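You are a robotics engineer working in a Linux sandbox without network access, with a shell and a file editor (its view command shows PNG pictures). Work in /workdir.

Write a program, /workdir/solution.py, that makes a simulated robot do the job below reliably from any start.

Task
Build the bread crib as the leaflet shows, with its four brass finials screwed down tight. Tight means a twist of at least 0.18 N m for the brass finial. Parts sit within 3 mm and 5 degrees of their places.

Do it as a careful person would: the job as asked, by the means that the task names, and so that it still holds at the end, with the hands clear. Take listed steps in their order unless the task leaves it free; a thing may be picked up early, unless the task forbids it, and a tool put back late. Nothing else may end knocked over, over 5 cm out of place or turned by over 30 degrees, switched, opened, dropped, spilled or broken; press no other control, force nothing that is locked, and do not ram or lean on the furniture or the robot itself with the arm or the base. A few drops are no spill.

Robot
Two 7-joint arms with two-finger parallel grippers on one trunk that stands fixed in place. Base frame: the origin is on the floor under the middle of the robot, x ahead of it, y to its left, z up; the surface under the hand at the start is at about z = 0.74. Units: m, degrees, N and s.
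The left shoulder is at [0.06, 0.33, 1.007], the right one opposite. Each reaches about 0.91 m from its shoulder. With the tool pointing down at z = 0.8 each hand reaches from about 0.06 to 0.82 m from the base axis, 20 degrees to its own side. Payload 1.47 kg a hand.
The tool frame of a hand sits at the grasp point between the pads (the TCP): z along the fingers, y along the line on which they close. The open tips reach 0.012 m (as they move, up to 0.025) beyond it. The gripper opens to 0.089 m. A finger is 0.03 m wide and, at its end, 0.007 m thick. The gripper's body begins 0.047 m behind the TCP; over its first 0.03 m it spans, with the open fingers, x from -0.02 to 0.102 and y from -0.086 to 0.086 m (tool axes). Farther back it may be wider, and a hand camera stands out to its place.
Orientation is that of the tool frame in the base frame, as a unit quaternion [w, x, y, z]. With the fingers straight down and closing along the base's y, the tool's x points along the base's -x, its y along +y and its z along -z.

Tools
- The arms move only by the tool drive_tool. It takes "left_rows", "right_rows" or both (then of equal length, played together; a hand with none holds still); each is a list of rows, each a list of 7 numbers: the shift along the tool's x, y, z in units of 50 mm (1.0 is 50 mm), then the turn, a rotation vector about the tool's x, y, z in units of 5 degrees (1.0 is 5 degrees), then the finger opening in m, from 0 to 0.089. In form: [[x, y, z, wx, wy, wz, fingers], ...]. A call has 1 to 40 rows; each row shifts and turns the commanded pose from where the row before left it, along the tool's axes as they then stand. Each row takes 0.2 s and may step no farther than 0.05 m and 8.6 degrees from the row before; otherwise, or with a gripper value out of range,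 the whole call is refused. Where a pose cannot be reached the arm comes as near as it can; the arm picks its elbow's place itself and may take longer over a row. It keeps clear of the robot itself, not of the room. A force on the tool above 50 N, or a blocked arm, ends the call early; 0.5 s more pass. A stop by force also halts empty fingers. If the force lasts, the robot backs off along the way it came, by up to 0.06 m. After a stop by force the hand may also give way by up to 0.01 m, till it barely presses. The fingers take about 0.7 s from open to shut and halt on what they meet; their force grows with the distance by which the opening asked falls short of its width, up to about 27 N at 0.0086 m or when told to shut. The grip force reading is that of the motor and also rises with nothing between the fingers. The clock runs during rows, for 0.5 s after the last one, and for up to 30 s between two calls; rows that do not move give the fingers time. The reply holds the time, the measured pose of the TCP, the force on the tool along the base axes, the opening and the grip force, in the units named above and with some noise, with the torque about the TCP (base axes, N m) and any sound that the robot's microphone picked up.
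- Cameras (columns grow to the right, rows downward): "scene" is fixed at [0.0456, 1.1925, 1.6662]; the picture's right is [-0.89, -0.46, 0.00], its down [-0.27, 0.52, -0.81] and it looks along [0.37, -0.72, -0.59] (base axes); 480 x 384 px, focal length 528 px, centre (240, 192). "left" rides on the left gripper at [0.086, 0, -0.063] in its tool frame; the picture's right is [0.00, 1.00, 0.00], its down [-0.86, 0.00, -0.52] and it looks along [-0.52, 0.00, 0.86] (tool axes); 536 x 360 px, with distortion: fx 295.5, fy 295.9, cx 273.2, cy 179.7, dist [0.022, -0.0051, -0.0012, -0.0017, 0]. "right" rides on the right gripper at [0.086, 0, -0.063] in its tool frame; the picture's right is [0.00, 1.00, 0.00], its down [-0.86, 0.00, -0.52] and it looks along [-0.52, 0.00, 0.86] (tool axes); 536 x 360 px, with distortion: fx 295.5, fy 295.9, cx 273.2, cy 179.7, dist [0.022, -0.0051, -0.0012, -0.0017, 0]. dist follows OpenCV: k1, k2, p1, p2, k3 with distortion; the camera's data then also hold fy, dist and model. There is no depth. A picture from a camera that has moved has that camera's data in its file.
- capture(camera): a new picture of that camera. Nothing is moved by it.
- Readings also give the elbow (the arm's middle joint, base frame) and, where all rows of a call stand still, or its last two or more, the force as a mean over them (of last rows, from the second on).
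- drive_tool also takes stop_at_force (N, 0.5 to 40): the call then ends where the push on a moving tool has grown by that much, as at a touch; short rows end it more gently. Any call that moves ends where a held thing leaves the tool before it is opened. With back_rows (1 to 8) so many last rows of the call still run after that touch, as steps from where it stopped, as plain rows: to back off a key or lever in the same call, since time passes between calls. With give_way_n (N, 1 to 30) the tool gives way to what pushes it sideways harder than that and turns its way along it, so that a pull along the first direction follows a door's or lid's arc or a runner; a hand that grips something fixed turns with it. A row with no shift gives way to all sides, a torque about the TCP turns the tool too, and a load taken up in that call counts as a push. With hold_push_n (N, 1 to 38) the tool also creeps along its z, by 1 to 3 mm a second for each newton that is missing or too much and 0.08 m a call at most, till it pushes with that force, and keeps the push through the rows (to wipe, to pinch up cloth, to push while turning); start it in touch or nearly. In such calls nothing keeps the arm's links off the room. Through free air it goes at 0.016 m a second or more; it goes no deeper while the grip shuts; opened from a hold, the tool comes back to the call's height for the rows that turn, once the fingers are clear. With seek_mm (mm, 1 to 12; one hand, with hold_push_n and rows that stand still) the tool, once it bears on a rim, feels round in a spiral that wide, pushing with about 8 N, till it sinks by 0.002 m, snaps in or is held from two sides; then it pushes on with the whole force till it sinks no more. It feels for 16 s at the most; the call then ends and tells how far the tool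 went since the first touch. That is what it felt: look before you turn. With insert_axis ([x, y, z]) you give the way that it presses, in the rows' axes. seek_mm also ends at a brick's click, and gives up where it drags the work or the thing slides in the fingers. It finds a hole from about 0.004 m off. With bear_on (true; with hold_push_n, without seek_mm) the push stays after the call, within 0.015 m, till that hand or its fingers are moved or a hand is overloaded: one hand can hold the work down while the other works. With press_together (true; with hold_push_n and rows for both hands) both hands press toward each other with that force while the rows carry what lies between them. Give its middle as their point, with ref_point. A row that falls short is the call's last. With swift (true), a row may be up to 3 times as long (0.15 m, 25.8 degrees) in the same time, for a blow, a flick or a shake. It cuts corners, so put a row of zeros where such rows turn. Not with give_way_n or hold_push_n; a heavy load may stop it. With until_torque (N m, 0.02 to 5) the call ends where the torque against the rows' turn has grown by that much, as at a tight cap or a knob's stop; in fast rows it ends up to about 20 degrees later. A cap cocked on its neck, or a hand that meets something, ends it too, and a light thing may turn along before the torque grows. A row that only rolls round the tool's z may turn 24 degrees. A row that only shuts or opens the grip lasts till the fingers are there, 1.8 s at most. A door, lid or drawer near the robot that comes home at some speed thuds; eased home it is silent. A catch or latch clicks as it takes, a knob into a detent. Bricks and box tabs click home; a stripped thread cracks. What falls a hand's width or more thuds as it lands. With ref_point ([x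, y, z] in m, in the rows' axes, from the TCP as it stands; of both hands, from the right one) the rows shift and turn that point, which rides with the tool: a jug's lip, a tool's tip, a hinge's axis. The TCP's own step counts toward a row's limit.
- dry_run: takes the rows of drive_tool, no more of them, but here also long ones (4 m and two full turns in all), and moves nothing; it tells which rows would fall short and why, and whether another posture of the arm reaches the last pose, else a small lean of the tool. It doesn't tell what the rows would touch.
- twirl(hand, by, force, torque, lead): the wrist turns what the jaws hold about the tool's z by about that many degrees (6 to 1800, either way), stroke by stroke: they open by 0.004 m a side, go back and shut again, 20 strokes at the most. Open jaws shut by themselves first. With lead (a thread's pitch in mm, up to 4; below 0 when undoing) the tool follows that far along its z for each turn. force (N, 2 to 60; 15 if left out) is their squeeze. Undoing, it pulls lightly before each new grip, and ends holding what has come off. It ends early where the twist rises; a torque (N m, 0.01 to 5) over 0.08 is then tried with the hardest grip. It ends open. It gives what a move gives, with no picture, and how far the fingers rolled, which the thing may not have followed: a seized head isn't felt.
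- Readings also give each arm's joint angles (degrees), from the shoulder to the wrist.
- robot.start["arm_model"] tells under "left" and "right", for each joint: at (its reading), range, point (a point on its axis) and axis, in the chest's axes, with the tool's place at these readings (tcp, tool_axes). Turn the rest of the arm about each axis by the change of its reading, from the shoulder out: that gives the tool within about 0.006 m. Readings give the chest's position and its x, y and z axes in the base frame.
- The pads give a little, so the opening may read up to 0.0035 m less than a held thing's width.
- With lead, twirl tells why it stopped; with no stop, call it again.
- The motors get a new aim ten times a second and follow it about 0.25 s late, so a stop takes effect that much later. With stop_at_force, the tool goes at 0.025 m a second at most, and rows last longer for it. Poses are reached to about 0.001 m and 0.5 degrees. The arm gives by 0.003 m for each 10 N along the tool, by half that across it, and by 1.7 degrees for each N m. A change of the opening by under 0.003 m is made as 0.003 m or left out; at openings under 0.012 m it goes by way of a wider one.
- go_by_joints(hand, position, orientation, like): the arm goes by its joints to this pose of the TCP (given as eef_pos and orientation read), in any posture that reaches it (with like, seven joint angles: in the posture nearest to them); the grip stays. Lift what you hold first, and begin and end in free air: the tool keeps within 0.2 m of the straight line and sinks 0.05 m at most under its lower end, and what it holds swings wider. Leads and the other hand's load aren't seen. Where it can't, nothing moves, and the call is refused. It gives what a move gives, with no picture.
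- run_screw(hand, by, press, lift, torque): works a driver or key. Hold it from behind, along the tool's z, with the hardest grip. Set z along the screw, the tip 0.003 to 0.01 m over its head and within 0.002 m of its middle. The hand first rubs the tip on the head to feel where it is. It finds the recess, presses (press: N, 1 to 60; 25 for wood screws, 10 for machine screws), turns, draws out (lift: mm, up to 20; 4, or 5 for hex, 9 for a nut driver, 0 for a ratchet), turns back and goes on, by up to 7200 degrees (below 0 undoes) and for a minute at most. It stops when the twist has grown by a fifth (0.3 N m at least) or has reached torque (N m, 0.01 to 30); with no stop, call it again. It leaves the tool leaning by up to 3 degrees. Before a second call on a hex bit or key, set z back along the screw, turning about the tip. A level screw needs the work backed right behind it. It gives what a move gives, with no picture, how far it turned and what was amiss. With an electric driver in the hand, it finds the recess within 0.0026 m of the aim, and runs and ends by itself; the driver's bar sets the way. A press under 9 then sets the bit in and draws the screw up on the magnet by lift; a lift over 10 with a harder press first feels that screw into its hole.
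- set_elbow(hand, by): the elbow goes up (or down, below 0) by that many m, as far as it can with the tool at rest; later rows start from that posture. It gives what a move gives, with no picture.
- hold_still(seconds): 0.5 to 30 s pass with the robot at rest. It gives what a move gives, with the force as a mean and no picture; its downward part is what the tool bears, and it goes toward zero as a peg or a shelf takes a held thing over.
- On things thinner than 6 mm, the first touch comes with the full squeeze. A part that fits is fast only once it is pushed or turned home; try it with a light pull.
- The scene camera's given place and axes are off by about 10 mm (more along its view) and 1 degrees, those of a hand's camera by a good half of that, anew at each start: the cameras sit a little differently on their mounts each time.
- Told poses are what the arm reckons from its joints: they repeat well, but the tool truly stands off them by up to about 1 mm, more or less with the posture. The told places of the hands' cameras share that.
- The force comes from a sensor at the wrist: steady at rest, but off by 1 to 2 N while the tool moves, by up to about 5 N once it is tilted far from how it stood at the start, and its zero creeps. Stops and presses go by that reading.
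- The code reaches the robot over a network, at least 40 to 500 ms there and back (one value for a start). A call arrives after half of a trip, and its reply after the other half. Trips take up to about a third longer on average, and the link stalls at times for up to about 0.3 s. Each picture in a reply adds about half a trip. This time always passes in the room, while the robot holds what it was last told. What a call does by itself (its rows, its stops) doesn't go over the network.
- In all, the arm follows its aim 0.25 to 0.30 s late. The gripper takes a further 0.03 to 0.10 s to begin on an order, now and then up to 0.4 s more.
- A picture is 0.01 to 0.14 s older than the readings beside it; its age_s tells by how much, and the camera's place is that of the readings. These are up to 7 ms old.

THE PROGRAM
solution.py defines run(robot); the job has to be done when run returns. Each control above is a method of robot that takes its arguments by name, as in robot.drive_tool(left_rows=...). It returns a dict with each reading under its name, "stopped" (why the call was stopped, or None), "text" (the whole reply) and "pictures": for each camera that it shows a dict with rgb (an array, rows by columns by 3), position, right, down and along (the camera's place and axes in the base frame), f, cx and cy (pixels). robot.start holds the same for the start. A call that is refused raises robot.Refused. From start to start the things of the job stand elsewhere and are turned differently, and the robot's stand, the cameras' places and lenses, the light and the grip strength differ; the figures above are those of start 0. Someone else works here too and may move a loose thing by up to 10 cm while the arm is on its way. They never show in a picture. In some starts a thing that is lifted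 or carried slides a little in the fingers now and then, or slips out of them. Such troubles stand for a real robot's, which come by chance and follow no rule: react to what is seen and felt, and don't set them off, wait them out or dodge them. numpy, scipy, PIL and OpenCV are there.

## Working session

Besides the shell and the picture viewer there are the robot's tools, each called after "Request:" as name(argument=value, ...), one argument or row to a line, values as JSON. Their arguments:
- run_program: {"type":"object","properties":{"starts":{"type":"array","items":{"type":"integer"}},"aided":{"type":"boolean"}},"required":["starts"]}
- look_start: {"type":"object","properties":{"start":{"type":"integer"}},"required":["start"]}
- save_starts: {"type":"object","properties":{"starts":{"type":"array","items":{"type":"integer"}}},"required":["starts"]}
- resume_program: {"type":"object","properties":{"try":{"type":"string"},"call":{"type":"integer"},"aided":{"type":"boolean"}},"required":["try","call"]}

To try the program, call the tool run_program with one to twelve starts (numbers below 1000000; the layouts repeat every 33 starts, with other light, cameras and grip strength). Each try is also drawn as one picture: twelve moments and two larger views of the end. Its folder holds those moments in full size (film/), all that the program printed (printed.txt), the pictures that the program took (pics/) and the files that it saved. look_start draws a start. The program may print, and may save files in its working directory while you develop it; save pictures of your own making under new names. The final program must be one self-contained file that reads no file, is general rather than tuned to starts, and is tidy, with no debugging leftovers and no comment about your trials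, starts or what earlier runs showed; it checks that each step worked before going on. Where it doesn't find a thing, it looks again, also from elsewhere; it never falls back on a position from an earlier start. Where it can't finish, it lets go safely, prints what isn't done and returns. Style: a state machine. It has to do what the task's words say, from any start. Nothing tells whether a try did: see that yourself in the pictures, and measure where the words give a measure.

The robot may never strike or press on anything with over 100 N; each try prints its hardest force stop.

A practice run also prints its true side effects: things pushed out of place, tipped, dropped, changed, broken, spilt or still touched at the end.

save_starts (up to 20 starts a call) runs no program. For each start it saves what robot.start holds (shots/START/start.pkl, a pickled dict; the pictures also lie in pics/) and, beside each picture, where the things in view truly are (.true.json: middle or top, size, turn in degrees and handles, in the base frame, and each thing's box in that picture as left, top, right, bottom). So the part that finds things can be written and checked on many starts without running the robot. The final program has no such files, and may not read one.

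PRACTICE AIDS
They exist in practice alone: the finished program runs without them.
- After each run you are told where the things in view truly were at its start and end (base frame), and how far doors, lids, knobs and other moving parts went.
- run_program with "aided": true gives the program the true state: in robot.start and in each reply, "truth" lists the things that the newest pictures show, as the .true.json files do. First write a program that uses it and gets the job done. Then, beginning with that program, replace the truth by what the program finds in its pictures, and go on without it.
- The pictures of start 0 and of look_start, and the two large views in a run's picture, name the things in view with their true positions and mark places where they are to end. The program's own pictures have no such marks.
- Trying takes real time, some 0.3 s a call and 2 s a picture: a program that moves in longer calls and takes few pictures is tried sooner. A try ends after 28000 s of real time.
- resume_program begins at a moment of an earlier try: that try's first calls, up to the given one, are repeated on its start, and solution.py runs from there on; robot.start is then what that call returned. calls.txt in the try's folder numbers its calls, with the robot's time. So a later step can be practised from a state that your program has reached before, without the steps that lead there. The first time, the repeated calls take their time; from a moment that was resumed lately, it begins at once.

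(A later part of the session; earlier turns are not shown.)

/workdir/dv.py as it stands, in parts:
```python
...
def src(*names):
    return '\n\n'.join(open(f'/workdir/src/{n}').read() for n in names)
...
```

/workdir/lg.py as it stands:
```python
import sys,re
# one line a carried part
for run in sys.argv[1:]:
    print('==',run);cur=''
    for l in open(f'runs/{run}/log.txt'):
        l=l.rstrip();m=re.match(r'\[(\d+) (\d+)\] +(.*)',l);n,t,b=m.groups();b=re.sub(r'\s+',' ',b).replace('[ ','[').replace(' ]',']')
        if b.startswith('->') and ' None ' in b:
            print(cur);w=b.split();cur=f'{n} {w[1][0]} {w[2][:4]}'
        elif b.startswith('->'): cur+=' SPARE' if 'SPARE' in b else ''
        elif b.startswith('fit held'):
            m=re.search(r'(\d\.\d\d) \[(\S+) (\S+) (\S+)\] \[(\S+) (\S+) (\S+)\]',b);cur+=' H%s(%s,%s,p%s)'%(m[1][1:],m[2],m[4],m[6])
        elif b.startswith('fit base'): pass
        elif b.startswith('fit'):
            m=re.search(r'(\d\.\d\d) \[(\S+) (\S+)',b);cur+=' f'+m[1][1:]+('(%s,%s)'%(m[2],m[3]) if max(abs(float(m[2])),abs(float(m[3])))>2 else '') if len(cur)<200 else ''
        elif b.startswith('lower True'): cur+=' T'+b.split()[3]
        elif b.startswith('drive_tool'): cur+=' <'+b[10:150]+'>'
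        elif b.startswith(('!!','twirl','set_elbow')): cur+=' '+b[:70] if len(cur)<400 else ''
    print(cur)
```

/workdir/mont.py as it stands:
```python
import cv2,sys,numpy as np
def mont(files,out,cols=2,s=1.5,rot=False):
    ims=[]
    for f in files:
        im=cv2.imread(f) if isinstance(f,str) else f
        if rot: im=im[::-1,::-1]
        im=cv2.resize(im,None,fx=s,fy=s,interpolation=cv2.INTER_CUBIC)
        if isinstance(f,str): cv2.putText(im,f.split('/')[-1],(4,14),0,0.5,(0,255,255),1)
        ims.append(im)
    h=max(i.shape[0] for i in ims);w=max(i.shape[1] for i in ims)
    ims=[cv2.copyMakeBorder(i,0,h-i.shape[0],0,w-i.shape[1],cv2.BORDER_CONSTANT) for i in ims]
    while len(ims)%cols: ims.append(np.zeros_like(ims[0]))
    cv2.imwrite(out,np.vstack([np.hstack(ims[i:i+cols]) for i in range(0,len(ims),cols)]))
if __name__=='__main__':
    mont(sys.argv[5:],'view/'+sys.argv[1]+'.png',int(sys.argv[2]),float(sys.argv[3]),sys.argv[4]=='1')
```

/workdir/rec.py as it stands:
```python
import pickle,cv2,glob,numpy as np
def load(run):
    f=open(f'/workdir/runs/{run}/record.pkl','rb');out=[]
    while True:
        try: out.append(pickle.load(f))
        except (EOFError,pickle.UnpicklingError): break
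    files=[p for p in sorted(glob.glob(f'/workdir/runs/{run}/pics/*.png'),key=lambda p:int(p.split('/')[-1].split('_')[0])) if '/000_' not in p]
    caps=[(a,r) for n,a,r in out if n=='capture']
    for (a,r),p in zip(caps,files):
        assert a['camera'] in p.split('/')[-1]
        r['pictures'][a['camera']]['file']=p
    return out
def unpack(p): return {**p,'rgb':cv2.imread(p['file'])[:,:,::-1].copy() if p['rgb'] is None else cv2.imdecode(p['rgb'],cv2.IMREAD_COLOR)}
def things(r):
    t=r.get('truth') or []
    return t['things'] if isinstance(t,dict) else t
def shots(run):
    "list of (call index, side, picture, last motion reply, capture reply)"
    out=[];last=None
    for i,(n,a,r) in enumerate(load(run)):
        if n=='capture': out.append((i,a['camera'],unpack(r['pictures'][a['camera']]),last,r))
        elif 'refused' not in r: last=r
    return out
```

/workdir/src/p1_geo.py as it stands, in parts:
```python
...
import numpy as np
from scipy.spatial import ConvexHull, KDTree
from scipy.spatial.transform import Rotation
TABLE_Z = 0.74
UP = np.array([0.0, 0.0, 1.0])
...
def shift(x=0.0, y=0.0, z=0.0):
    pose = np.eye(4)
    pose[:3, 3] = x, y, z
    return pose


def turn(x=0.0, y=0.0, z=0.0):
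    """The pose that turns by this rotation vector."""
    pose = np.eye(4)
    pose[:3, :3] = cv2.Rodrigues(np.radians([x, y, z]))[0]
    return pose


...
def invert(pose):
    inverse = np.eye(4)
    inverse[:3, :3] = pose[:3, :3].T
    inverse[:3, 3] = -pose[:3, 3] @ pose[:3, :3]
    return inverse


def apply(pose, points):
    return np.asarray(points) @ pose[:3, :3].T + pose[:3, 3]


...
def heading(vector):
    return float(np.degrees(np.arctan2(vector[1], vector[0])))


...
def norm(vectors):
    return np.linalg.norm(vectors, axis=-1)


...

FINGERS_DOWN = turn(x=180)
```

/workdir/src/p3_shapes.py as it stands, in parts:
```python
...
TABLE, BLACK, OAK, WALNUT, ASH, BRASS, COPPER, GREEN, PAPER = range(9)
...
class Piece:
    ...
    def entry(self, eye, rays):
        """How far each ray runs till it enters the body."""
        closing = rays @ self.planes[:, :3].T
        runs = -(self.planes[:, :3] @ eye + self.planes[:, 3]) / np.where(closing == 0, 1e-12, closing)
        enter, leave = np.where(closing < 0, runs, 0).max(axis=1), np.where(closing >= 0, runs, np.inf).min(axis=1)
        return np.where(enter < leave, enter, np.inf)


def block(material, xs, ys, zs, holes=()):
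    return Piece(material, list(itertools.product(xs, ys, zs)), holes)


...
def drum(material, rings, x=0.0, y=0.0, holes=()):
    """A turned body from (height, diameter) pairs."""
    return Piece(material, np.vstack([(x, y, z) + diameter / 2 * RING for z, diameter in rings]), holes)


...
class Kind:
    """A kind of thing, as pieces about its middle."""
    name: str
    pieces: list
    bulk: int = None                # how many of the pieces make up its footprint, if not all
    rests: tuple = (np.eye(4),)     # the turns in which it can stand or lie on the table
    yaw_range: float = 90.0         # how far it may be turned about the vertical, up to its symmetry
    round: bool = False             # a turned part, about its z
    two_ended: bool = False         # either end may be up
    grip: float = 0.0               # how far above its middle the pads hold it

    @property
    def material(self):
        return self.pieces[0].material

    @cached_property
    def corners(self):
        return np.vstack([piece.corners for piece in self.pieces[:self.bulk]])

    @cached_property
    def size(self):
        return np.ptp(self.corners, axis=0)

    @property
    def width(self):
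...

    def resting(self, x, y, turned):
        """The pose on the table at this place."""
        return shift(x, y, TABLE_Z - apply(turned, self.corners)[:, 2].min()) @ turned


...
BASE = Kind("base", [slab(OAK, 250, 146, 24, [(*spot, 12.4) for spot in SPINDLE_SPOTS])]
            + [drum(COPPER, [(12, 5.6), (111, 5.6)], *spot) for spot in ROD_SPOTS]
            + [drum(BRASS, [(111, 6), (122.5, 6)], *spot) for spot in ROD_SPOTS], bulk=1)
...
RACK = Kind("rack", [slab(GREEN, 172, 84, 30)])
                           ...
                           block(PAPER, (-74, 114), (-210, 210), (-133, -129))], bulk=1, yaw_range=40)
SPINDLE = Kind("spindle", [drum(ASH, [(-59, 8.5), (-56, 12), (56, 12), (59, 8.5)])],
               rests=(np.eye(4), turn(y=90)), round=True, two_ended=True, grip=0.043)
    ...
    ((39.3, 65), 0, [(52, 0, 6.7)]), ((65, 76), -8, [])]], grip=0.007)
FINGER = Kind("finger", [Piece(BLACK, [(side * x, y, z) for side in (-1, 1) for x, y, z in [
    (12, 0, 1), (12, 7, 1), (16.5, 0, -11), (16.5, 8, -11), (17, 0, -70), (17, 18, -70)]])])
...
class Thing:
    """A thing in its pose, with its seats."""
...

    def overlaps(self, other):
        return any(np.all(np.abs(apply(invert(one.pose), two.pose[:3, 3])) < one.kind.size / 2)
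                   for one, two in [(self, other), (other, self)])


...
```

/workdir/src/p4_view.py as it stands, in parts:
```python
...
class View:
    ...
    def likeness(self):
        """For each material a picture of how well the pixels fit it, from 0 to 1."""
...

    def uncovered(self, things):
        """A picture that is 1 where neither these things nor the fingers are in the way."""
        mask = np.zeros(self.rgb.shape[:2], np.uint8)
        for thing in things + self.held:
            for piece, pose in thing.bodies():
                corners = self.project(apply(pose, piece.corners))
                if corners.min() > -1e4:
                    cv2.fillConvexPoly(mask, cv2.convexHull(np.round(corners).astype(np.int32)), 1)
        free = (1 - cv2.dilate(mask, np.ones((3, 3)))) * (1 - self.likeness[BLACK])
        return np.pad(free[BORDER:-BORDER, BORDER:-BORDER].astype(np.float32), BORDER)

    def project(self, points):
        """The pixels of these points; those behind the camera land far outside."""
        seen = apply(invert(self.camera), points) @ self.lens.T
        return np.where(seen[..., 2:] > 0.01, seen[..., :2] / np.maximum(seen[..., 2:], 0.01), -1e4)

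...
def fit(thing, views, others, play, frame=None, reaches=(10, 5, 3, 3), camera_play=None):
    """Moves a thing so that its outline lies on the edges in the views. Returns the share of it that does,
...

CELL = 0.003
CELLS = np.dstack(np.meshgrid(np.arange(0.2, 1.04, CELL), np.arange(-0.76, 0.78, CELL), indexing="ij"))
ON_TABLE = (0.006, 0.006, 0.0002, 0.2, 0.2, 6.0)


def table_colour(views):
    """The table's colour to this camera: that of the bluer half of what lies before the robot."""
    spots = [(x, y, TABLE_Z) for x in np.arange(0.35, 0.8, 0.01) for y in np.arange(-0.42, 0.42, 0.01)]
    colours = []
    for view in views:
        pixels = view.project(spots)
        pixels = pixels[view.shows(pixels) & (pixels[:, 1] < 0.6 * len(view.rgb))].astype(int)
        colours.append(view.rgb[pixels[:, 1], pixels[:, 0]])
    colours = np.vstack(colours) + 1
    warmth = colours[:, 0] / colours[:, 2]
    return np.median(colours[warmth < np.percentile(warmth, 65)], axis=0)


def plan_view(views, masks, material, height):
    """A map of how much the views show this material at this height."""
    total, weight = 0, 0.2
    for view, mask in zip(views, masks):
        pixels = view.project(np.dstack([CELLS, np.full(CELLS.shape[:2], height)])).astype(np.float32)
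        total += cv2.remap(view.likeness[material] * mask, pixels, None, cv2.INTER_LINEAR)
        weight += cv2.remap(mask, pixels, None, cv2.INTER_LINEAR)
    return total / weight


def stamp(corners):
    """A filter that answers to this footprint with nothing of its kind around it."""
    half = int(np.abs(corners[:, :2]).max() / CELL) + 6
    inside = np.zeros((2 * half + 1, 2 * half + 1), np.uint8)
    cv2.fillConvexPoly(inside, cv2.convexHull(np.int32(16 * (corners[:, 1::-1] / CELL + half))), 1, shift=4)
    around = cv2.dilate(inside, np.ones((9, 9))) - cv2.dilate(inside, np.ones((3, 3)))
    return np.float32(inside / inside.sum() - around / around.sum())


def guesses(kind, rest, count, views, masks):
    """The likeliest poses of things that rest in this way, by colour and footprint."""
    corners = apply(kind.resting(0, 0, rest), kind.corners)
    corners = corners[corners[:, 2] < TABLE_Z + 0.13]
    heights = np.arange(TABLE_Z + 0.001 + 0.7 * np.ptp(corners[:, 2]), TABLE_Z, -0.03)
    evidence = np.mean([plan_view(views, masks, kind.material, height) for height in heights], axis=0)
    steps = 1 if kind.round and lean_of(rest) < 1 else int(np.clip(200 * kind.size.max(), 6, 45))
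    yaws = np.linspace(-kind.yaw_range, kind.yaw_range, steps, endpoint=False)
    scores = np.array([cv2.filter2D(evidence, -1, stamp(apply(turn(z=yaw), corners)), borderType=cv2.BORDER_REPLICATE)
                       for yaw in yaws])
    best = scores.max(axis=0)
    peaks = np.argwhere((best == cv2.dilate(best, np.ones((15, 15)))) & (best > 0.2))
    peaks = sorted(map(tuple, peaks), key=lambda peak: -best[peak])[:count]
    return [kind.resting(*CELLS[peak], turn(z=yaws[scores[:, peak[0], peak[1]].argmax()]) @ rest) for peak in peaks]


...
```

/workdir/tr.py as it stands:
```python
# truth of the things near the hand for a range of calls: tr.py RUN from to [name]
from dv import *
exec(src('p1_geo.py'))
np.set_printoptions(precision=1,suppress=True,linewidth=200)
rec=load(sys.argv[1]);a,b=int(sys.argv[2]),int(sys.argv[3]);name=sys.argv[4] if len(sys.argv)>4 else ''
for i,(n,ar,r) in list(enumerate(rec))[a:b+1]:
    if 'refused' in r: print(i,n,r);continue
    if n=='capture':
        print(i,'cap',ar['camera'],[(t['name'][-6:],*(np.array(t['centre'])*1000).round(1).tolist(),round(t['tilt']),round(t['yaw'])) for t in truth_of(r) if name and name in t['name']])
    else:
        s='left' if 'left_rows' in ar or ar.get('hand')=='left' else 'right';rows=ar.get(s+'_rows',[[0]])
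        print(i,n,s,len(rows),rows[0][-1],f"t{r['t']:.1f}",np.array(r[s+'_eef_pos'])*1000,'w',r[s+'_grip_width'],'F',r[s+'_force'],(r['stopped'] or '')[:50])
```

```bash
cd /workdir; python tr.py 020_start16 224 288 "long" | cut -c1-170 | awk 'NR<24 || NR>52'; python tr.py 020_start16 288 310 "spindle" | grep cap | head -2 | cut -c1-600
```

```text
224 cap right [('g rail', 704.0, 125.0, 748.0, 0, -91), ('g rail', 772.0, 136.0, 748.0, 0, -88)]
225 drive_tool right 24 0.04528184396503217 t552.2 [ 292.6 -605.  1080.6] w 0.0456 F [0.2, 0.9, 0.5] 
226 drive_tool left 30 0.044 t558.8 [753.6 140.3 937.5] w 0.0456 F [0.2, -0.2, 0.2] 
227 cap left [('g rail', 704.0, 125.0, 748.0, 0, -91), ('g rail', 772.0, 136.0, 748.0, 0, -88)]
228 drive_tool left 39 0.044 t567.4 [770.8 135.2 767. ] w 0.0456 F [0.2, -0.2, 0.5] 
229 drive_tool left 1 0.0 t568.6 [771.  135.2 767.5] w 0.024 F [-0.2, -0.4, 0.7] 
230 cap left [('g rail', 704.0, 125.0, 748.0, 0, -91), ('g rail', 772.0, 190.0, 749.0, 5, -88)]
231 drive_tool left 17 0.0 t572.7 [646.7  -0.8 937.1] w 0.024 F [-0.2, -0.2, -0.4] 
232 cap left [('g rail', 704.0, 125.0, 748.0, 0, -91), ('g rail', 647.0, 54.0, 919.0, 1, -90)]
233 drive_tool left 8 0.0 t575.2 [647.6  -3.4 912.3] w 0.024 F [-0.1, -0.6, -0.4] 
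234 cap left [('g rail', 704.0, 125.0, 748.0, 0, -91), ('g rail', 648.0, 52.0, 894.0, 1, -90)]
235 drive_tool left 31 0.0 t580.7 [648.   -4.2 886.4] w 0.024 F [0.0, -0.2, -0.2] stopped in row 23 (left hand): the force on the to
236 drive_tool left 3 0 t598.1 [649.7  -2.1 882.7] w 0.024 F [0.2, -1.3, 6.8] 
237 drive_tool left 12 0.0 t599.9 [649.5  -1.7 883. ] w 0.024 F [0.2, -0.4, 1.0] stopped in row 6 (left hand): the force on the too
238 drive_tool left 2 0.0 t601.0 [647.9  -1.3 910.7] w 0.024 F [0.2, -0.5, -0.9] 
239 cap left [('g rail', 704.0, 125.0, 748.0, 0, -91), ('g rail', 648.0, 54.0, 890.0, 4, -90)]
240 drive_tool left 3 0.0 t602.5 [645.9  -5.4 910.7] w 0.024 F [0.1, 0.0, -0.5] 
241 cap left [('g rail', 704.0, 125.0, 748.0, 0, -91), ('g rail', 646.0, 50.0, 890.0, 4, -90)]
242 drive_tool left 31 0.0 t608.1 [646.4  -4.8 884.4] w 0.024 F [0.3, -0.4, -0.2] stopped in row 24 (left hand): the force on the to
243 drive_tool left 3 0 t625.6 [646.5  -6.4 881.8] w 0.024 F [-1.7, 1.5, 8.3] 
244 drive_tool left 11 0.0 t627.5 [648.4  -6.5 882. ] w 0.024 F [-0.2, 0.0, 0.6] stopped in row 7 (left hand): the force on the too
245 drive_tool left 2 0.0 t628.6 [648.   -7.2 911.5] w 0.024 F [-0.5, -0.2, -0.3] 
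246 cap left [('g rail', 704.0, 125.0, 748.0, 0, -91), ('g rail', 648.0, 49.0, 891.0, 5, -89)]
276 cap left [('g rail', 704.0, 125.0, 748.0, 0, -91), ('g rail', 647.0, 48.0, 893.0, 5, -91)]
277 drive_tool left 31 0.0 t738.8 [647.2  -9.1 880.8] w 0.024 F [0.3, -0.5, 1.3] stopped in row 26 (left hand): the force on the to
278 drive_tool left 3 0 t756.0 [648.2 -10.3 880. ] w 0.024 F [-1.6, 2.9, 7.8] 
279 drive_tool left 10 0.0 t757.8 [649.8 -10.1 880. ] w 0.024 F [0.1, 0.1, 0.9] stopped in row 6 (left hand): the force on the too
280 drive_tool left 2 0.0 t758.9 [649.5 -10.5 910.9] w 0.024 F [-0.1, -0.3, -0.4] 
281 cap left [('g rail', 704.0, 125.0, 748.0, 0, -91), ('g rail', 649.0, 48.0, 893.0, 5, -90)]
282 drive_tool left 3 0.0 t760.3 [649.1 -11.8 911.5] w 0.024 F [-0.1, 0.0, -0.1] 
283 cap left [('g rail', 704.0, 125.0, 748.0, 0, -91), ('g rail', 649.0, 46.0, 894.0, 5, -90)]
284 drive_tool left 31 0.0 t766.3 [649.7 -10.2 880.6] w 0.024 F [0.5, 2.1, 1.0] stopped in row 26 (left hand): the force on the to
285 drive_tool left 3 0 t783.5 [645.7  -7.9 878.8] w 0.024 F [-0.3, -0.4, 7.1] 
286 drive_tool left 9 0.0 t785.2 [647.1  -8.6 879.1] w 0.024 F [0.5, -0.3, 1.4] stopped in row 5 (left hand): the force on the too
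287 drive_tool left 1 0.044 t786.4 [647.7  -8.4 878.4] w 0.044 F [-0.2, -0.3, 0.6] 
288 drive_tool left 5 0.044 t788.0 [646.7  -7.8 934.8] w 0.044 F [0.1, -0.5, 0.1] 
289 cap left [('pindle', 649.0, -1.0, 804.0, 0, -159), ('pindle', 649.0, 51.0, 804.0, 1, -24), ('pindle', 595.0, -104.0, 804.0, 0, -123), ('pindle', 599.0, 104.0, 804.0, 0, -54), ('pindle', 647.0, -52.0, 804.0, 2, 135), ('pindle', 544.0, -51.0, 804.0, 0, 158), ('pindle', 546.0, 54.0, 804.0, 0, 0), ('pindle', 545.0, 2.0, 804.0, 0, 157)]
291 cap left [('pindle', 649.0, -1.0, 804.0, 0, -159), ('pindle', 649.0, 51.0, 804.0, 1, -24), ('pindle', 595.0, -104.0, 804.0, 0, -123), ('pindle', 599.0, 104.0, 804.0, 0, -54), ('pindle', 647.0, -52.0, 804.0, 2, 135), ('pindle', 544.0, -51.0, 804.0, 0, 158), ('pindle', 546.0, 54.0, 804.0, 0, 0), ('pindle', 545.0, 2.0, 804.0, 0, 157)]
```

```bash
cd /workdir; python tr.py 020_start2 257 280 "short" | cut -c1-190; grep -h "lower True" runs/020_start*/log.txt | awk '{print $6}' | sort -n | awk '$1>2' | tr '\n' ' '
```

```text
257 cap left [('t rail', 518.0, 253.0, 856.0, 0, -3)]
258 drive_tool left 18 0.044 t671.1 [ 291.   606.1 1078.6] w 0.0441 F [-0.3, 0.0, -0.1] 
259 drive_tool right 31 0.044 t678.1 [766.5 -94.3 940.4] w 0.0456 F [0.1, 0.0, 0.2] 
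260 cap right [('t rail', 518.0, 253.0, 856.0, 0, -3)]
261 drive_tool right 39 0.044 t687.1 [770.7 -93.  769.5] w 0.0456 F [0.2, -0.1, 0.2] 
262 drive_tool right 1 0.0 t688.5 [771.2 -92.6 771. ] w 0.0242 F [0.2, -0.2, 2.5] 
263 cap right [('t rail', 518.0, 253.0, 856.0, 0, -3)]
264 drive_tool right 26 0.0 t694.9 [508.   44.9 940.6] w 0.0242 F [0.2, 0.0, -0.4] 
265 cap right [('t rail', 518.0, 253.0, 856.0, 0, -3)]
266 drive_tool right 9 0.0 t697.9 [508.2  45.2 907.6] w 0.0242 F [0.1, 0.1, -0.3] 
267 cap right [('t rail', 518.0, 253.0, 856.0, 0, -3)]
268 drive_tool right 26 0.0 t702.1 [507.2  45.5 892.4] w 0.0242 F [0.0, -0.3, -0.1] stopped in row 15 (right hand): the force on the t
269 drive_tool right 3 0 t718.3 [503.4  37.2 875.8] w 0.0242 F [1.6, 3.6, 4.3] 
270 drive_tool right 5 0.0 t720.1 [503.7  37.2 875.6] w 0.0242 F [1.7, 4.7, 8.0] 
271 drive_tool right 1 0.044 t721.7 [503.6  37.  875.4] w 0.0441 F [0.1, 0.0, 0.0] 
272 drive_tool right 5 0.044 t723.5 [502.4  33.8 930.6] w 0.0441 F [0.1, -0.1, 0.0] 
273 cap right [('t rail', 521.0, 245.0, 856.0, 0, -5)]
274 drive_tool right 31 0.044 t732.3 [ 292.1 -605.4 1081.7] w 0.0441 F [0.1, -0.2, 0.2] 
275 set_elbow right 1 0 t733.8 [ 292.3 -605.3 1082. ] w 0.0441 F [0.1, -0.3, 0.0] 
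276 drive_tool left 32 0.04478612153434526 t741.0 [555.8 -58.1 934.1] w 0.0441 F [-0.3, 0.0, -0.2] 
277 cap left [('t rail', 521.0, 245.0, 856.0, 0, -5)]
278 drive_tool left 38 0.04478612153434526 t747.6 [556.  -58.6 819. ] w 0.0445 F [0.0, -0.5, 0.3] stopped in row 27 (left hand): the force on the to
279 drive_tool left 1 0.056499999999999995 t748.8 [554.9 -58.9 819.9] w 0.0562 F [-0.8, -2.6, 0.8] 
280 drive_tool left 36 0.056499999999999995 t756.8 [ 291.   604.8 1080.2] w 0.0562 F [-0.1, 0.1, 0.0] 
2.7 2.7 3.1 3.3 3.4 4.5 4.6 4.6 4.6 4.9 5.0 5.2 5.3 5.3 5.3 5.4 5.4 5.4 5.5 5.5 5.6 5.6 5.8 5.8 5.8 5.8 5.8 5.9 5.9 5.9 5.9 5.9 5.9 6.0 6.0 6.0 6.0 6.1 6.1 6.1 6.1 6.2 6.2 6.2 6.2 6.3 6.3 6.5 6.6 6.6 6.9 7.2 7.5 7.5 7.7 7.8 7.9 8.0 8.0 8.1 8.2 8.2 8.3 8.5 8.6 8.7 8.8 8.9 9.2 9.6 9.7 9.8 10.0 10.6 11.2 11.3 11.6 12.7 13.6 13.8 15.4 16.1 16.1 17.3 22.3 23.7 24.9 48.9 
```

```bash
cd /workdir; cat > an2.py <<'EOF'
from dv import *
import collections,glob
exec(src('p1_geo.py'))
C=collections.Counter()
for run in sorted(glob.glob('runs/020*')):
    rec=load(run[5:]);seen={}
    for i,(n,a,r) in enumerate(rec):
        T=truth_of(r)
        if any('rail' in t['name'] and t['centre'][2]>.8 for t in T): break
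        for t in T:
            if 'spin' in t['name'] and abs(t['centre'][2]-.804)<.002: seen[tuple(np.round(np.array(t['centre'][:2])/.02))]=t['tilt']
    print(run,list(seen.values()))
print(t)
EOF
python an2.py; python lg.py $(cd runs; ls -d 020* 019*) | grep -E "long|shor" | cut -c1-120 | awk '{print $2,$3,$5,$6,$7,$8,$9}' | grep -vE "T-?[012]\.[0-9] " | cut -c1-110
```

```text
runs/020_start0 [0, 0, 0, 0, 0, 0, 0, 0, 0, 0, 0, 0, 0, 0, 0, 0, 0]
runs/020_start11 [1, 0, 1, 0, 0, 0, 0, 0, 0, 0, 0, 1, 0, 0, 0, 0, 0, 0]
runs/020_start12 [0, 0, 0, 0, 0, 0, 0, 0, 0, 0, 0, 0, 0, 0, 0, 0]
runs/020_start13 [0, 0, 0, 0, 0, 0, 0, 0, 0, 0, 0, 0, 0, 0, 0, 0]
runs/020_start14 [0, 0, 0, 0, 0, 0, 0, 0, 0, 0, 0, 0, 0, 0, 0, 0]
runs/020_start15 [0, 1, 0, 0, 0, 0, 0, 0, 0, 0, 0, 0, 0, 0, 0, 0]
runs/020_start16 [0, 0, 0, 0, 0, 0, 0, 0, 0, 0, 0, 0, 0, 0, 0, 0]
runs/020_start17 [0, 0, 0, 0, 0, 0, 0, 0, 0, 0, 0, 0, 0, 4, 0, 0, 0]
runs/020_start18 [0, 0, 1, 0, 0, 0, 0, 0, 0, 0, 0, 0, 0, 0, 0, 0, 0]
runs/020_start19 [0, 0, 0, 0, 0, 0, 0, 0, 0, 0, 0, 0, 0, 0, 0, 0]
runs/020_start2 [0, 0, 1, 0, 0, 0, 0, 0, 0, 0, 0, 0, 0, 0, 0, 0]
runs/020_start20 [0, 0, 0, 0, 0, 0, 0, 0, 0, 0, 0, 0, 0, 1, 0, 0, 0, 0]
{'name': 'long rail', 'centre': [0.764, 0.084, 0.748], 'size': [0.256, 0.024, 0.016], 'yaw': -82.0, 'tilt': 0, 'foot_top_z': [0.74, 0.756]}
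l long H.56(0.2,5.,p-0.8) H.68(0.1,0.3,p0.6) T10.9 < stopped
r shor H.78(2.,-1.,p0.4) H.86(1.3,-0.5,p0.7) T9.7 < None
l long H.63(1.1,-1.1,p0.6) H.63(0.4,0.1,p0.) T10.2 < stopped
l shor H.82(-0.3,-2.4,p0.5) H.83(-0.5,-0.2,p0.2) T17.1 < stopped
r shor H.64(0.1,0.,p0.5) H.66(0.,0.,p-0.1) T8.2 < stopped
r shor !! grasp Setback('the fingers did
r shor < stopped in row 7
l long H.91(-0.4,-0.,p0.1) H.88(-0.1,-0.,p-0.1) T9.8 < stopped
l long H.65(-1.8,-0.1,p-0.6) H.60(0.2,-0.,p-0.1) T24.9 < stopped
l shor !! carry Setback('stopped in row
r shor H.25(0.5,0.,p0.) H.47(0.,-0.,p0.1) T3.1 f.92 
l long H.20(-2.3,-0.1,p0.3) H.26(-0.3,-0.,p-0.2) T11.6 < None
r shor H.62(0.5,0.,p-0.2) H.66(-0.1,0.,p0.) T17.3 < stopped
l long H.28(0.7,0.1,p0.6) H.36(-0.1,0.,p0.4) f.35  
r shor H.69(-0.4,-0.,p-0.3) H.76(-0.2,-0.,p-0.4) T15.4 < stopped
l long H.54(-1.3,-0.1,p-0.3) H.59(-0.3,-0.,p-0.2) T22.3 < stopped
r shor H.54(-0.4,0.,p0.2) H.64(0.3,0.,p0.2) T6.9 < None
l long H.75(0.4,-0.,p-0.6) H.77(0.3,-0.,p0.1) T23.7 < stopped
r shor H.61(0.,-0.,p0.1) H.53(-0.1,-0.,p0.4) T13.6 < None
l long H.55(-0.,0.,p-0.1) H.55(-0.2,0.,p-0.1) T-3.7 f.35 
```

```bash
cd /workdir; python - <<'EOF'
from dv import *
r=load('020_start0')[0][2]
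print(r['arm_model']['left']['range'])
EOF
python an1.py 020_start0 020_start17 020_start14 020_start20 020_start11 2>&1 | grep -A1 DROP | cut -c1-260; python lg.py 020_start12 020_start13 | grep spin | cut -c1-90 | head -16; cat t11.py
```

```text
[[-175.0, 175.0], [-116.0, 118.0], [-175.0, 175.0], [-3.0, 181.0], [-175.0, 175.0], [-95.0, 178.0], [-175.0, 175.0]]
  DROP 210 turned post dt 2.0 moved [ -1.   0. 129.] at [ 587. -207.  955.] stopped in row 4 ( of 26
       {(0.528, -0.156, 0.753): (90, -131.0)}
--
  DROP 167 turned post dt 4.0 moved [ 60. 226. 172.] at [556. -72. 998.] stopped in row 15  of 25
       {(0.484, -0.145, 0.753): (90, 40.0), (0.452, -0.171, 0.753): (90, -137.0)}
--
  DROP 390 None dt 1.7 moved [ -0.  -1. 168.] at [ 715. -349.  938.] stopped in row 6 ( of 35
       {}
--
  DROP 261 None dt 12.5 moved [ -1.   1. 172.] at [819.  56. 950.] stopped in row 6 ( of 28
       {}
--
  DROP 180 turned post dt 1.8 moved [ -1.   0. 119.] at [ 523. -356.  944.] stopped in row 4 ( of 28
       {(0.59, -0.341, 0.753): (90, 102.0)}
--
  DROP 142 ash spindle dt 5.2 moved [ -42. -265.  164.] at [ 623.   37. 1024.] stopped in row 23  of 26
       {(0.635, 0.035, 0.816): (32, 176.0), (0.637, -0.001, 0.77): (90, -176.0)}
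  DROP 388 short rail dt 2.2 moved [ -9.  -2. 169.] at [ 766. -235.  939.] stopped in row 7 ( of 23
       {(0.794, -0.213, 0.748): (0, -68.0)}
52 l spin f.95 H.66(0.1,-0.,p0.) H.05(0.4,0.,p0.2) T0.5 f.90
67 l spin f.95 H.84(0.7,0.,p-0.1) H.21(-0.1,-0.,p0.4) T0.5 f.88
80 l spin f.95 H.65(0.3,0.,p0.2) H.06(0.3,0.,p0.1) T0.6 f.90
93 l spin f.95 H.66(0.2,-0.,p-0.1) H.07(0.3,-0.,p0.1) T0.3 f.90
106 l spin f.95 H.84(-0.3,-0.,p-0.1) H.04(0.5,0.,p0.2) T0.6 f.88
119 l spin f.95 H.94(-0.1,0.,p-0.) H.14(-0.2,-0.,p0.3) T0.6 f.87
134 l spin f.95 H.62(-0.1,0.,p-0.) H.31(-0.3,-0.,p0.1) T0.8 f.92
147 l spin f.94 H.86(0.6,0.,p-0.1) H.06(0.4,0.,p-0.) T0.9 f.87
51 l spin f.95 H.63(0.8,-0.,p0.1) H.02(0.2,-0.,p0.2) T-0.1 f.90
64 l spin f.89 H.64(0.4,-0.,p0.1) H.04(0.2,0.,p0.2) T-0.2 f.94
77 l spin f.88 H.65(0.3,-0.,p0.) H.25(-0.4,-0.,p0.2) T-0.3 f.92
90 l spin f.95 H.66(-0.5,-0.,p-0.1) H.33(0.4,0.,p0.) T0.7 f.94
103 l spin f.95 H.60(0.1,-0.,p-0.1) H.04(0.7,0.,p0.3) T-0.1 f.81
116 l spin f.95 H.64(0.3,-0.,p-0.1) H.04(0.7,0.,p0.3) T0.3 f.92
129 l spin f.95 H.82(-0.5,-0.,p-0.1) H.04(0.3,0.,p0.1) T-0.0 f.92
142 l spin f.95 H.45(0.3,0.,p0.3) H.07(0.,0.,p0.1) T0.5 f.83
from dv import *
import pickle,time
exec(src('p1_geo.py','p2_arm.py','p3_shapes.py','p4_view.py','p5_plan.py','p6_job.py'))
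np.set_printoptions(precision=3,suppress=True,linewidth=200)
W=pickle.load(open('worlds.pkl','rb'))
K={k.name:k for k in (BASE,RACK,LEAFLET,POST,FINIAL,LONG_RAIL,SHORT_RAIL,SPINDLE)}
for k in map(int,sys.argv[1:]):
    r=R();r.start=pickle.load(open(f'shots/{k}/start.pkl','rb'));J=Job(r)
    T=[Thing(K[n],p) for n,p in W[k]];J.crib=T[0];J.crib.seats=J.seats;J.fixtures={LEAFLET:T[1],RACK:T[2]}
    J.loose=T[3:]+[Thing(SPINDLE,T[2].pose@s.pose) for s in rack_seats()]
    print(k,'base',J.crib.pose[:2,3],round(heading(J.crib.pose[:3,0])),end=' ');t0=time.process_time();last=None
    while True:
        try: st=J.choose().__name__
        except Setback as e: print('STUCK',e,[t.pose[:2,3] for t in J.loose]);break
        if st=='inspect': break
        if st=='pull':
            lack,arm,seat=J.rod_out_of_reach();w=(arm.shoulder-(J.crib.pose@seat.pose)[:3,3])*(1,1,0);J.crib.pose=shift(*w/norm(w)*(lack+.004))@J.crib.pose;print('pull',round(lack,3),end=' ');continue
        kind=J.part.kind
        if kind is not last: print(f'[{time.process_time()-t0:.0f}s]\n  ',kind.name,end=' ');last=kind
        a=J.move;J.loose.remove(J.part)
        b=put(a.arm,a.hold,J.open_seats(kind),J.points())
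        if not b or b.cost>3.5: b=put(a.arm,a.hold,J.open_seats(kind)+J.spare_seats(kind),J.points())
        host,seat=b.goal
        if host is J.crib: seat.filled=seat.tight=True
        else: J.loose.append(Thing(kind,host.pose@seat.pose))
        print(f'{a.arm.side[0]}{a.cost:.1f}+{b.cost:.1f}/{tilt_of(a.tool):.0f}/{tilt_of(b.tool):.0f}'+('' if host is J.crib else '>'+str(seat.pose[:2,3])),end=' ')
    print(f'[{time.process_time()-t0:.0f}s]')
```

```bash
cd /workdir; mkdir -p bak && cp -r src bak/src_ctx4 && python - <<'EOF'
import re
def sub(path, old, new):
    s=open(path).read(); assert s.count(old)==1,(path,old[:60],s.count(old)); open(path,'w').write(s.replace(old,new))
p='src/p1_geo.py'
sub(p,'from scipy.spatial import ConvexHull, KDTree','from scipy.ndimage import gaussian_filter, map_coordinates\nfrom scipy.spatial import ConvexHull, KDTree')
sub(p,'''FINGERS_DOWN = turn(x=180)''','''def angle_between(one, two):
    """The angle of the turn from one pose to the other."""
    return float(np.degrees(np.arccos(np.clip((np.sum(one[:3, :3] * two[:3, :3]) - 1) / 2, -1, 1))))


def pointing(axis):
    """The turn that lays x along this axis and keeps y level."""
    return turn(z=heading(axis)) @ turn(y=-np.degrees(np.arctan2(axis[2], norm(axis[:2]))))


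FINGERS_DOWN = turn(x=180)''')

p='src/p3_shapes.py'
sub(p,'''    rests: tuple = (np.eye(4),)     # the turns in which it can stand or lie on the table''',
'''    rests: tuple = (np.eye(4),)     # the turns in which it can stand or lie, in the order of their use''')
sub(p,'''    grip: float = 0.0               # how far above its middle the pads hold it
''','''    grip: float = 0.0               # how far above its middle the pads hold it when it stands
    offsets: tuple = (0.0,)         # how far from its middle, either way, they may hold it when it lies
''')
sub(p,'''    def resting(self, x, y, turned):''','''    @property
    def long_axis(self):
        return 2 if self.round else 0

    def resting(self, x, y, turned):''')
s=open(p).read()
a=s.index('SPINDLE = Kind(');b=s.index('FINGER = Kind(')
s=s[:a]+'''ROUND_RESTS = (np.eye(4), turn(y=90))
RAIL_RESTS = (np.eye(4), turn(y=90), turn(x=90), turn(x=180))
SPINDLE = Kind("spindle", [drum(ASH, [(-59, 8.5), (-56, 12), (56, 12), (59, 8.5)])],
               rests=ROUND_RESTS, round=True, two_ended=True, grip=0.043, offsets=(0.0, 0.022, 0.043))
POST = Kind("post", [drum(WALNUT, [(-42, 25.5), (42, 25.5)], holes=[(0, 0, 8.5)])],
            rests=ROUND_RESTS, round=True, two_ended=True, grip=0.031, offsets=(0.0, 0.026))
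FINIAL = Kind("finial", [drum(BRASS, [(-14, 21.5), (-11.5, 21.5), (-8, 15)]),
                         drum(BRASS, [(-8, 15), (-3.5, 25), (7, 25), (11.8, 19.5), (14.3, 8)])],
              rests=ROUND_RESTS, round=True, grip=0.003, offsets=(0.0, 0.008))
LONG_RAIL = Kind("long rail", [block(OAK, xs, (-12, 12), (-8, top), holes) for xs, top, holes in [
    ((-128, -117), 8, []), ((-117, -91.3), 0, [(-104, 0, 6.7)]),
    ((-91.3, 91.3), 8, [(x, 0, 12.2) for x in (-52, 0, 52)]),
    ((91.3, 117), 0, [(104, 0, 6.7)]), ((117, 128), 8, [])]], rests=RAIL_RESTS, offsets=(0.0, 0.026, 0.052, 0.078))
SHORT_RAIL = Kind("short rail", [block(OAK, xs, (-12, 12), (bottom, 8), holes) for xs, bottom, holes in [
    ((-76, -65), -8, []), ((-65, -39.3), 0, [(-52, 0, 6.7)]), ((-39.3, 39.3), -8, [(0, 0, 12.2)]),
    ((39.3, 65), 0, [(52, 0, 6.7)]), ((65, 76), -8, [])]], rests=RAIL_RESTS, offsets=(0.0, 0.026, 0.052))
RAILS = (LONG_RAIL, SHORT_RAIL)
'''+s[b:]
open(p,'w').write(s)
sub(p,'''    def overlaps(self, other):''','''    @property
    def width(self):
        """Its size along the y of the frame that its pose is given in."""
        return self.kind.size[np.abs(self.pose[1, :3]).argmax()]

    def overlaps(self, other):''')

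p='src/p4_view.py'
sub(p,'''    def uncovered(self, things):
        """A picture that is 1 where neither these things nor the fingers are in the way."""
        mask = np.zeros(self.rgb.shape[:2], np.uint8)
        for thing in things + self.held:
            for piece, pose in thing.bodies():
                corners = self.project(apply(pose, piece.corners))
                if corners.min() > -1e4:
                    cv2.fillConvexPoly(mask, cv2.convexHull(np.round(corners).astype(np.int32)), 1)
''','''    def uncovered(self, bodies):
        """A picture that is 1 where neither these bodies nor the fingers are in the way."""
        mask = np.zeros(self.rgb.shape[:2], np.uint8)
        for piece, pose in bodies:
            corners = self.project(apply(pose, piece.corners))
            if corners.min() > -1e4:
                cv2.fillConvexPoly(mask, cv2.convexHull(np.round(corners).astype(np.int32)), 1)
''')
s=open(p).read()
a=s.index('CELL = 0.003');b=s.index('def table_colour')
s=s[:a]+'''CELL = 0.003
MAP_CORNER, MAP_SHAPE = np.array([0.14, -0.78, TABLE_Z + CELL]), (300, 520)
AXES = np.array([(turn(z=yaw) @ turn(y=-rise))[:3, 0] for rise in range(0, 91, 6)
                 for yaw in np.arange(0, 360 if rise else 180, 5 / max(np.cos(np.radians(rise)), 0.01))])
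ON_TABLE = (0.006, 0.006, 0.0002, 0.2, 0.2, 6.0)
LEVEL = (0.006, 0.006, 0.006, 0.2, 0.2, 12.0)
ANYHOW = (0.006, 0.006, 0.006, 12.0, 12.0, 12.0)


'''+s[b:]
a=s.index('def plan_view');b=s.index('def stamp')
s=s[:a]+'''def plan_views(views, known, material, heights, doubt):
    """For each height a map of how much the views show this material there, apart from the known things.

    The doubt counts like so many more views that do not show it.
    """
    slabs = [kind.pieces[0] for kind in (BASE, RACK) if kind.material != material]
    bodies = [(piece, pose) for thing in known for piece, pose in thing.bodies() if piece not in slabs]
    sums = np.zeros((len(heights), *MAP_SHAPE, 2), np.float32)
    for view in views:
        mask = view.uncovered(bodies)
        picture, lens = np.dstack([view.likeness[material] * mask, mask]), view.lens @ invert(view.camera)[:3]
        for layer, height in zip(sums, heights):
            warp = lens @ [[0, CELL, MAP_CORNER[0]], [CELL, 0, MAP_CORNER[1]], [0, 0, height], [0, 0, 1]]
            layer += cv2.warpPerspective(picture, warp, MAP_SHAPE[::-1], flags=cv2.INTER_LINEAR | cv2.WARP_INVERSE_MAP)
    return sums[..., 0] / (sums[..., 1] + doubt)


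'''+s[b:]
a=s.index('def guesses')
s=s[:a]+'''def guesses(kind, count, views, known):
    """The likeliest poses of things that stand upright on the table, by colour and footprint."""
    corners = apply(kind.resting(0, 0, np.eye(4)), kind.corners)
    corners = corners[corners[:, 2] < TABLE_Z + 0.13]
    heights = np.arange(TABLE_Z + 0.001 + 0.7 * np.ptp(corners[:, 2]), TABLE_Z, -0.03)
    evidence = plan_views(views, known, kind.material, heights, doubt=0.2).mean(axis=0)
    steps = 1 if kind.round else int(np.clip(200 * kind.size.max(), 6, 45))
    yaws = np.linspace(-kind.yaw_range, kind.yaw_range, steps, endpoint=False)
    scores = np.array([cv2.filter2D(evidence, -1, stamp(apply(turn(z=yaw), corners)), borderType=cv2.BORDER_REPLICATE)
                       for yaw in yaws])
    best = scores.max(axis=0)
    peaks = np.argwhere((best == cv2.dilate(best, np.ones((15, 15)))) & (best > 0.2))
    peaks = sorted(peaks, key=lambda peak: -best[tuple(peak)])[:count]
    return [kind.resting(*MAP_CORNER[:2] + CELL * peak, turn(z=yaws[scores[:, peak[0], peak[1]].argmax()]))
            for peak in peaks]


def find(kind, count, views, known, least=0.45):
    """Up to so many things of a kind that stand upright on the table, apart from the known things."""
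    things = [Thing(kind, pose) for pose in guesses(kind, count + 2, views, known)]
    shares = {thing: fit(thing, views, known, ON_TABLE, reaches=(6, 4, 3)) for thing in things}
    found = []
    for thing in sorted(things, key=shares.get, reverse=True):
        if shares[thing] > least and not any(thing.overlaps(other) for other in found + known):
            found.append(thing)
    return found[:count]


def sightings(kind, views, known):
    """Yields the middle and the axis of what looks like a part that lies or leans anyhow, the likeliest first."""
    heights = MAP_CORNER[2] + CELL * np.arange(52)
    evidence = gaussian_filter(plan_views(views, known, kind.material, heights, doubt=1.0), kind.width / 5 / CELL)
    evidence = evidence.transpose(1, 2, 0)
    cells = np.argwhere(evidence > max(0.15, 0.4 * evidence.max()))
    cells = cells[::len(cells) // 5000 + 1]
    line = np.linspace(-0.45, 0.45, 11)[:, None] * kind.size[kind.long_axis] / CELL
    scores = np.array([map_coordinates(evidence, (cells[:, None] + line * axis).T, order=0).mean(axis=0)
                       for axis in AXES])
    while scores.max(initial=0) > 0.15:
        axis, cell = np.unravel_index(scores.argmax(), scores.shape)
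        yield MAP_CORNER + CELL * cells[cell], AXES[axis]
        scores[:, CELL * norm(cells - cells[cell]) < 0.06] = 0


def levelled(kind, turned):
    """The nearest turn in which a part rests on a level top, if there is one near."""
    if kind.round and abs(turned[2, 2]) < 0.7:
        level = pointing(turned[:3, 2] * (1, 1, 0)) @ turn(y=90)
        return level if abs(turned[2, 2]) < 0.15 else None
    axis = np.abs(turned[2, :3]).argmax()
    lean = np.cross(turned[:3, axis] * np.sign(turned[2, axis]), UP)
    return turn(*np.degrees(lean)) @ turned if norm(lean) < 0.15 else None


def identify(kind, middle, axis, views, known):
    """The part that fits a sighting best, and the share of its outline that the views bear out."""
    if kind is FINIAL:
        turns = [np.eye(4)] + [turn(z=yaw) @ turn(y=90) for yaw in range(0, 360, 45)]
    else:
        turns = [pointing(axis) @ turn(y=90)] if kind.round else [
            pointing(axis) @ turn(x=roll) for roll in range(0, 360, 45)]
    shares = {}
    for turned in turns:
        part = Thing(kind, shift(*middle) @ turned)
        fit(part, views, known, ANYHOW, reaches=(14, 10, 6))
        shares[part] = fit(part, views, known, ANYHOW, reaches=(5, 3, 3))
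    part = max(shares, key=shares.get)
    if (level := levelled(kind, shift(*-part.pose[:3, 3]) @ part.pose)) is not None:
        part = Thing(kind, shift(*part.pose[:3, 3]) @ level)
        shares[part] = fit(part, views, known, LEVEL, reaches=(5, 3, 3)) + 0.05
    return max(shares.items(), key=lambda entry: entry[1])
'''
open(p,'w').write(s)
EOF
```

```text
(no output)
```

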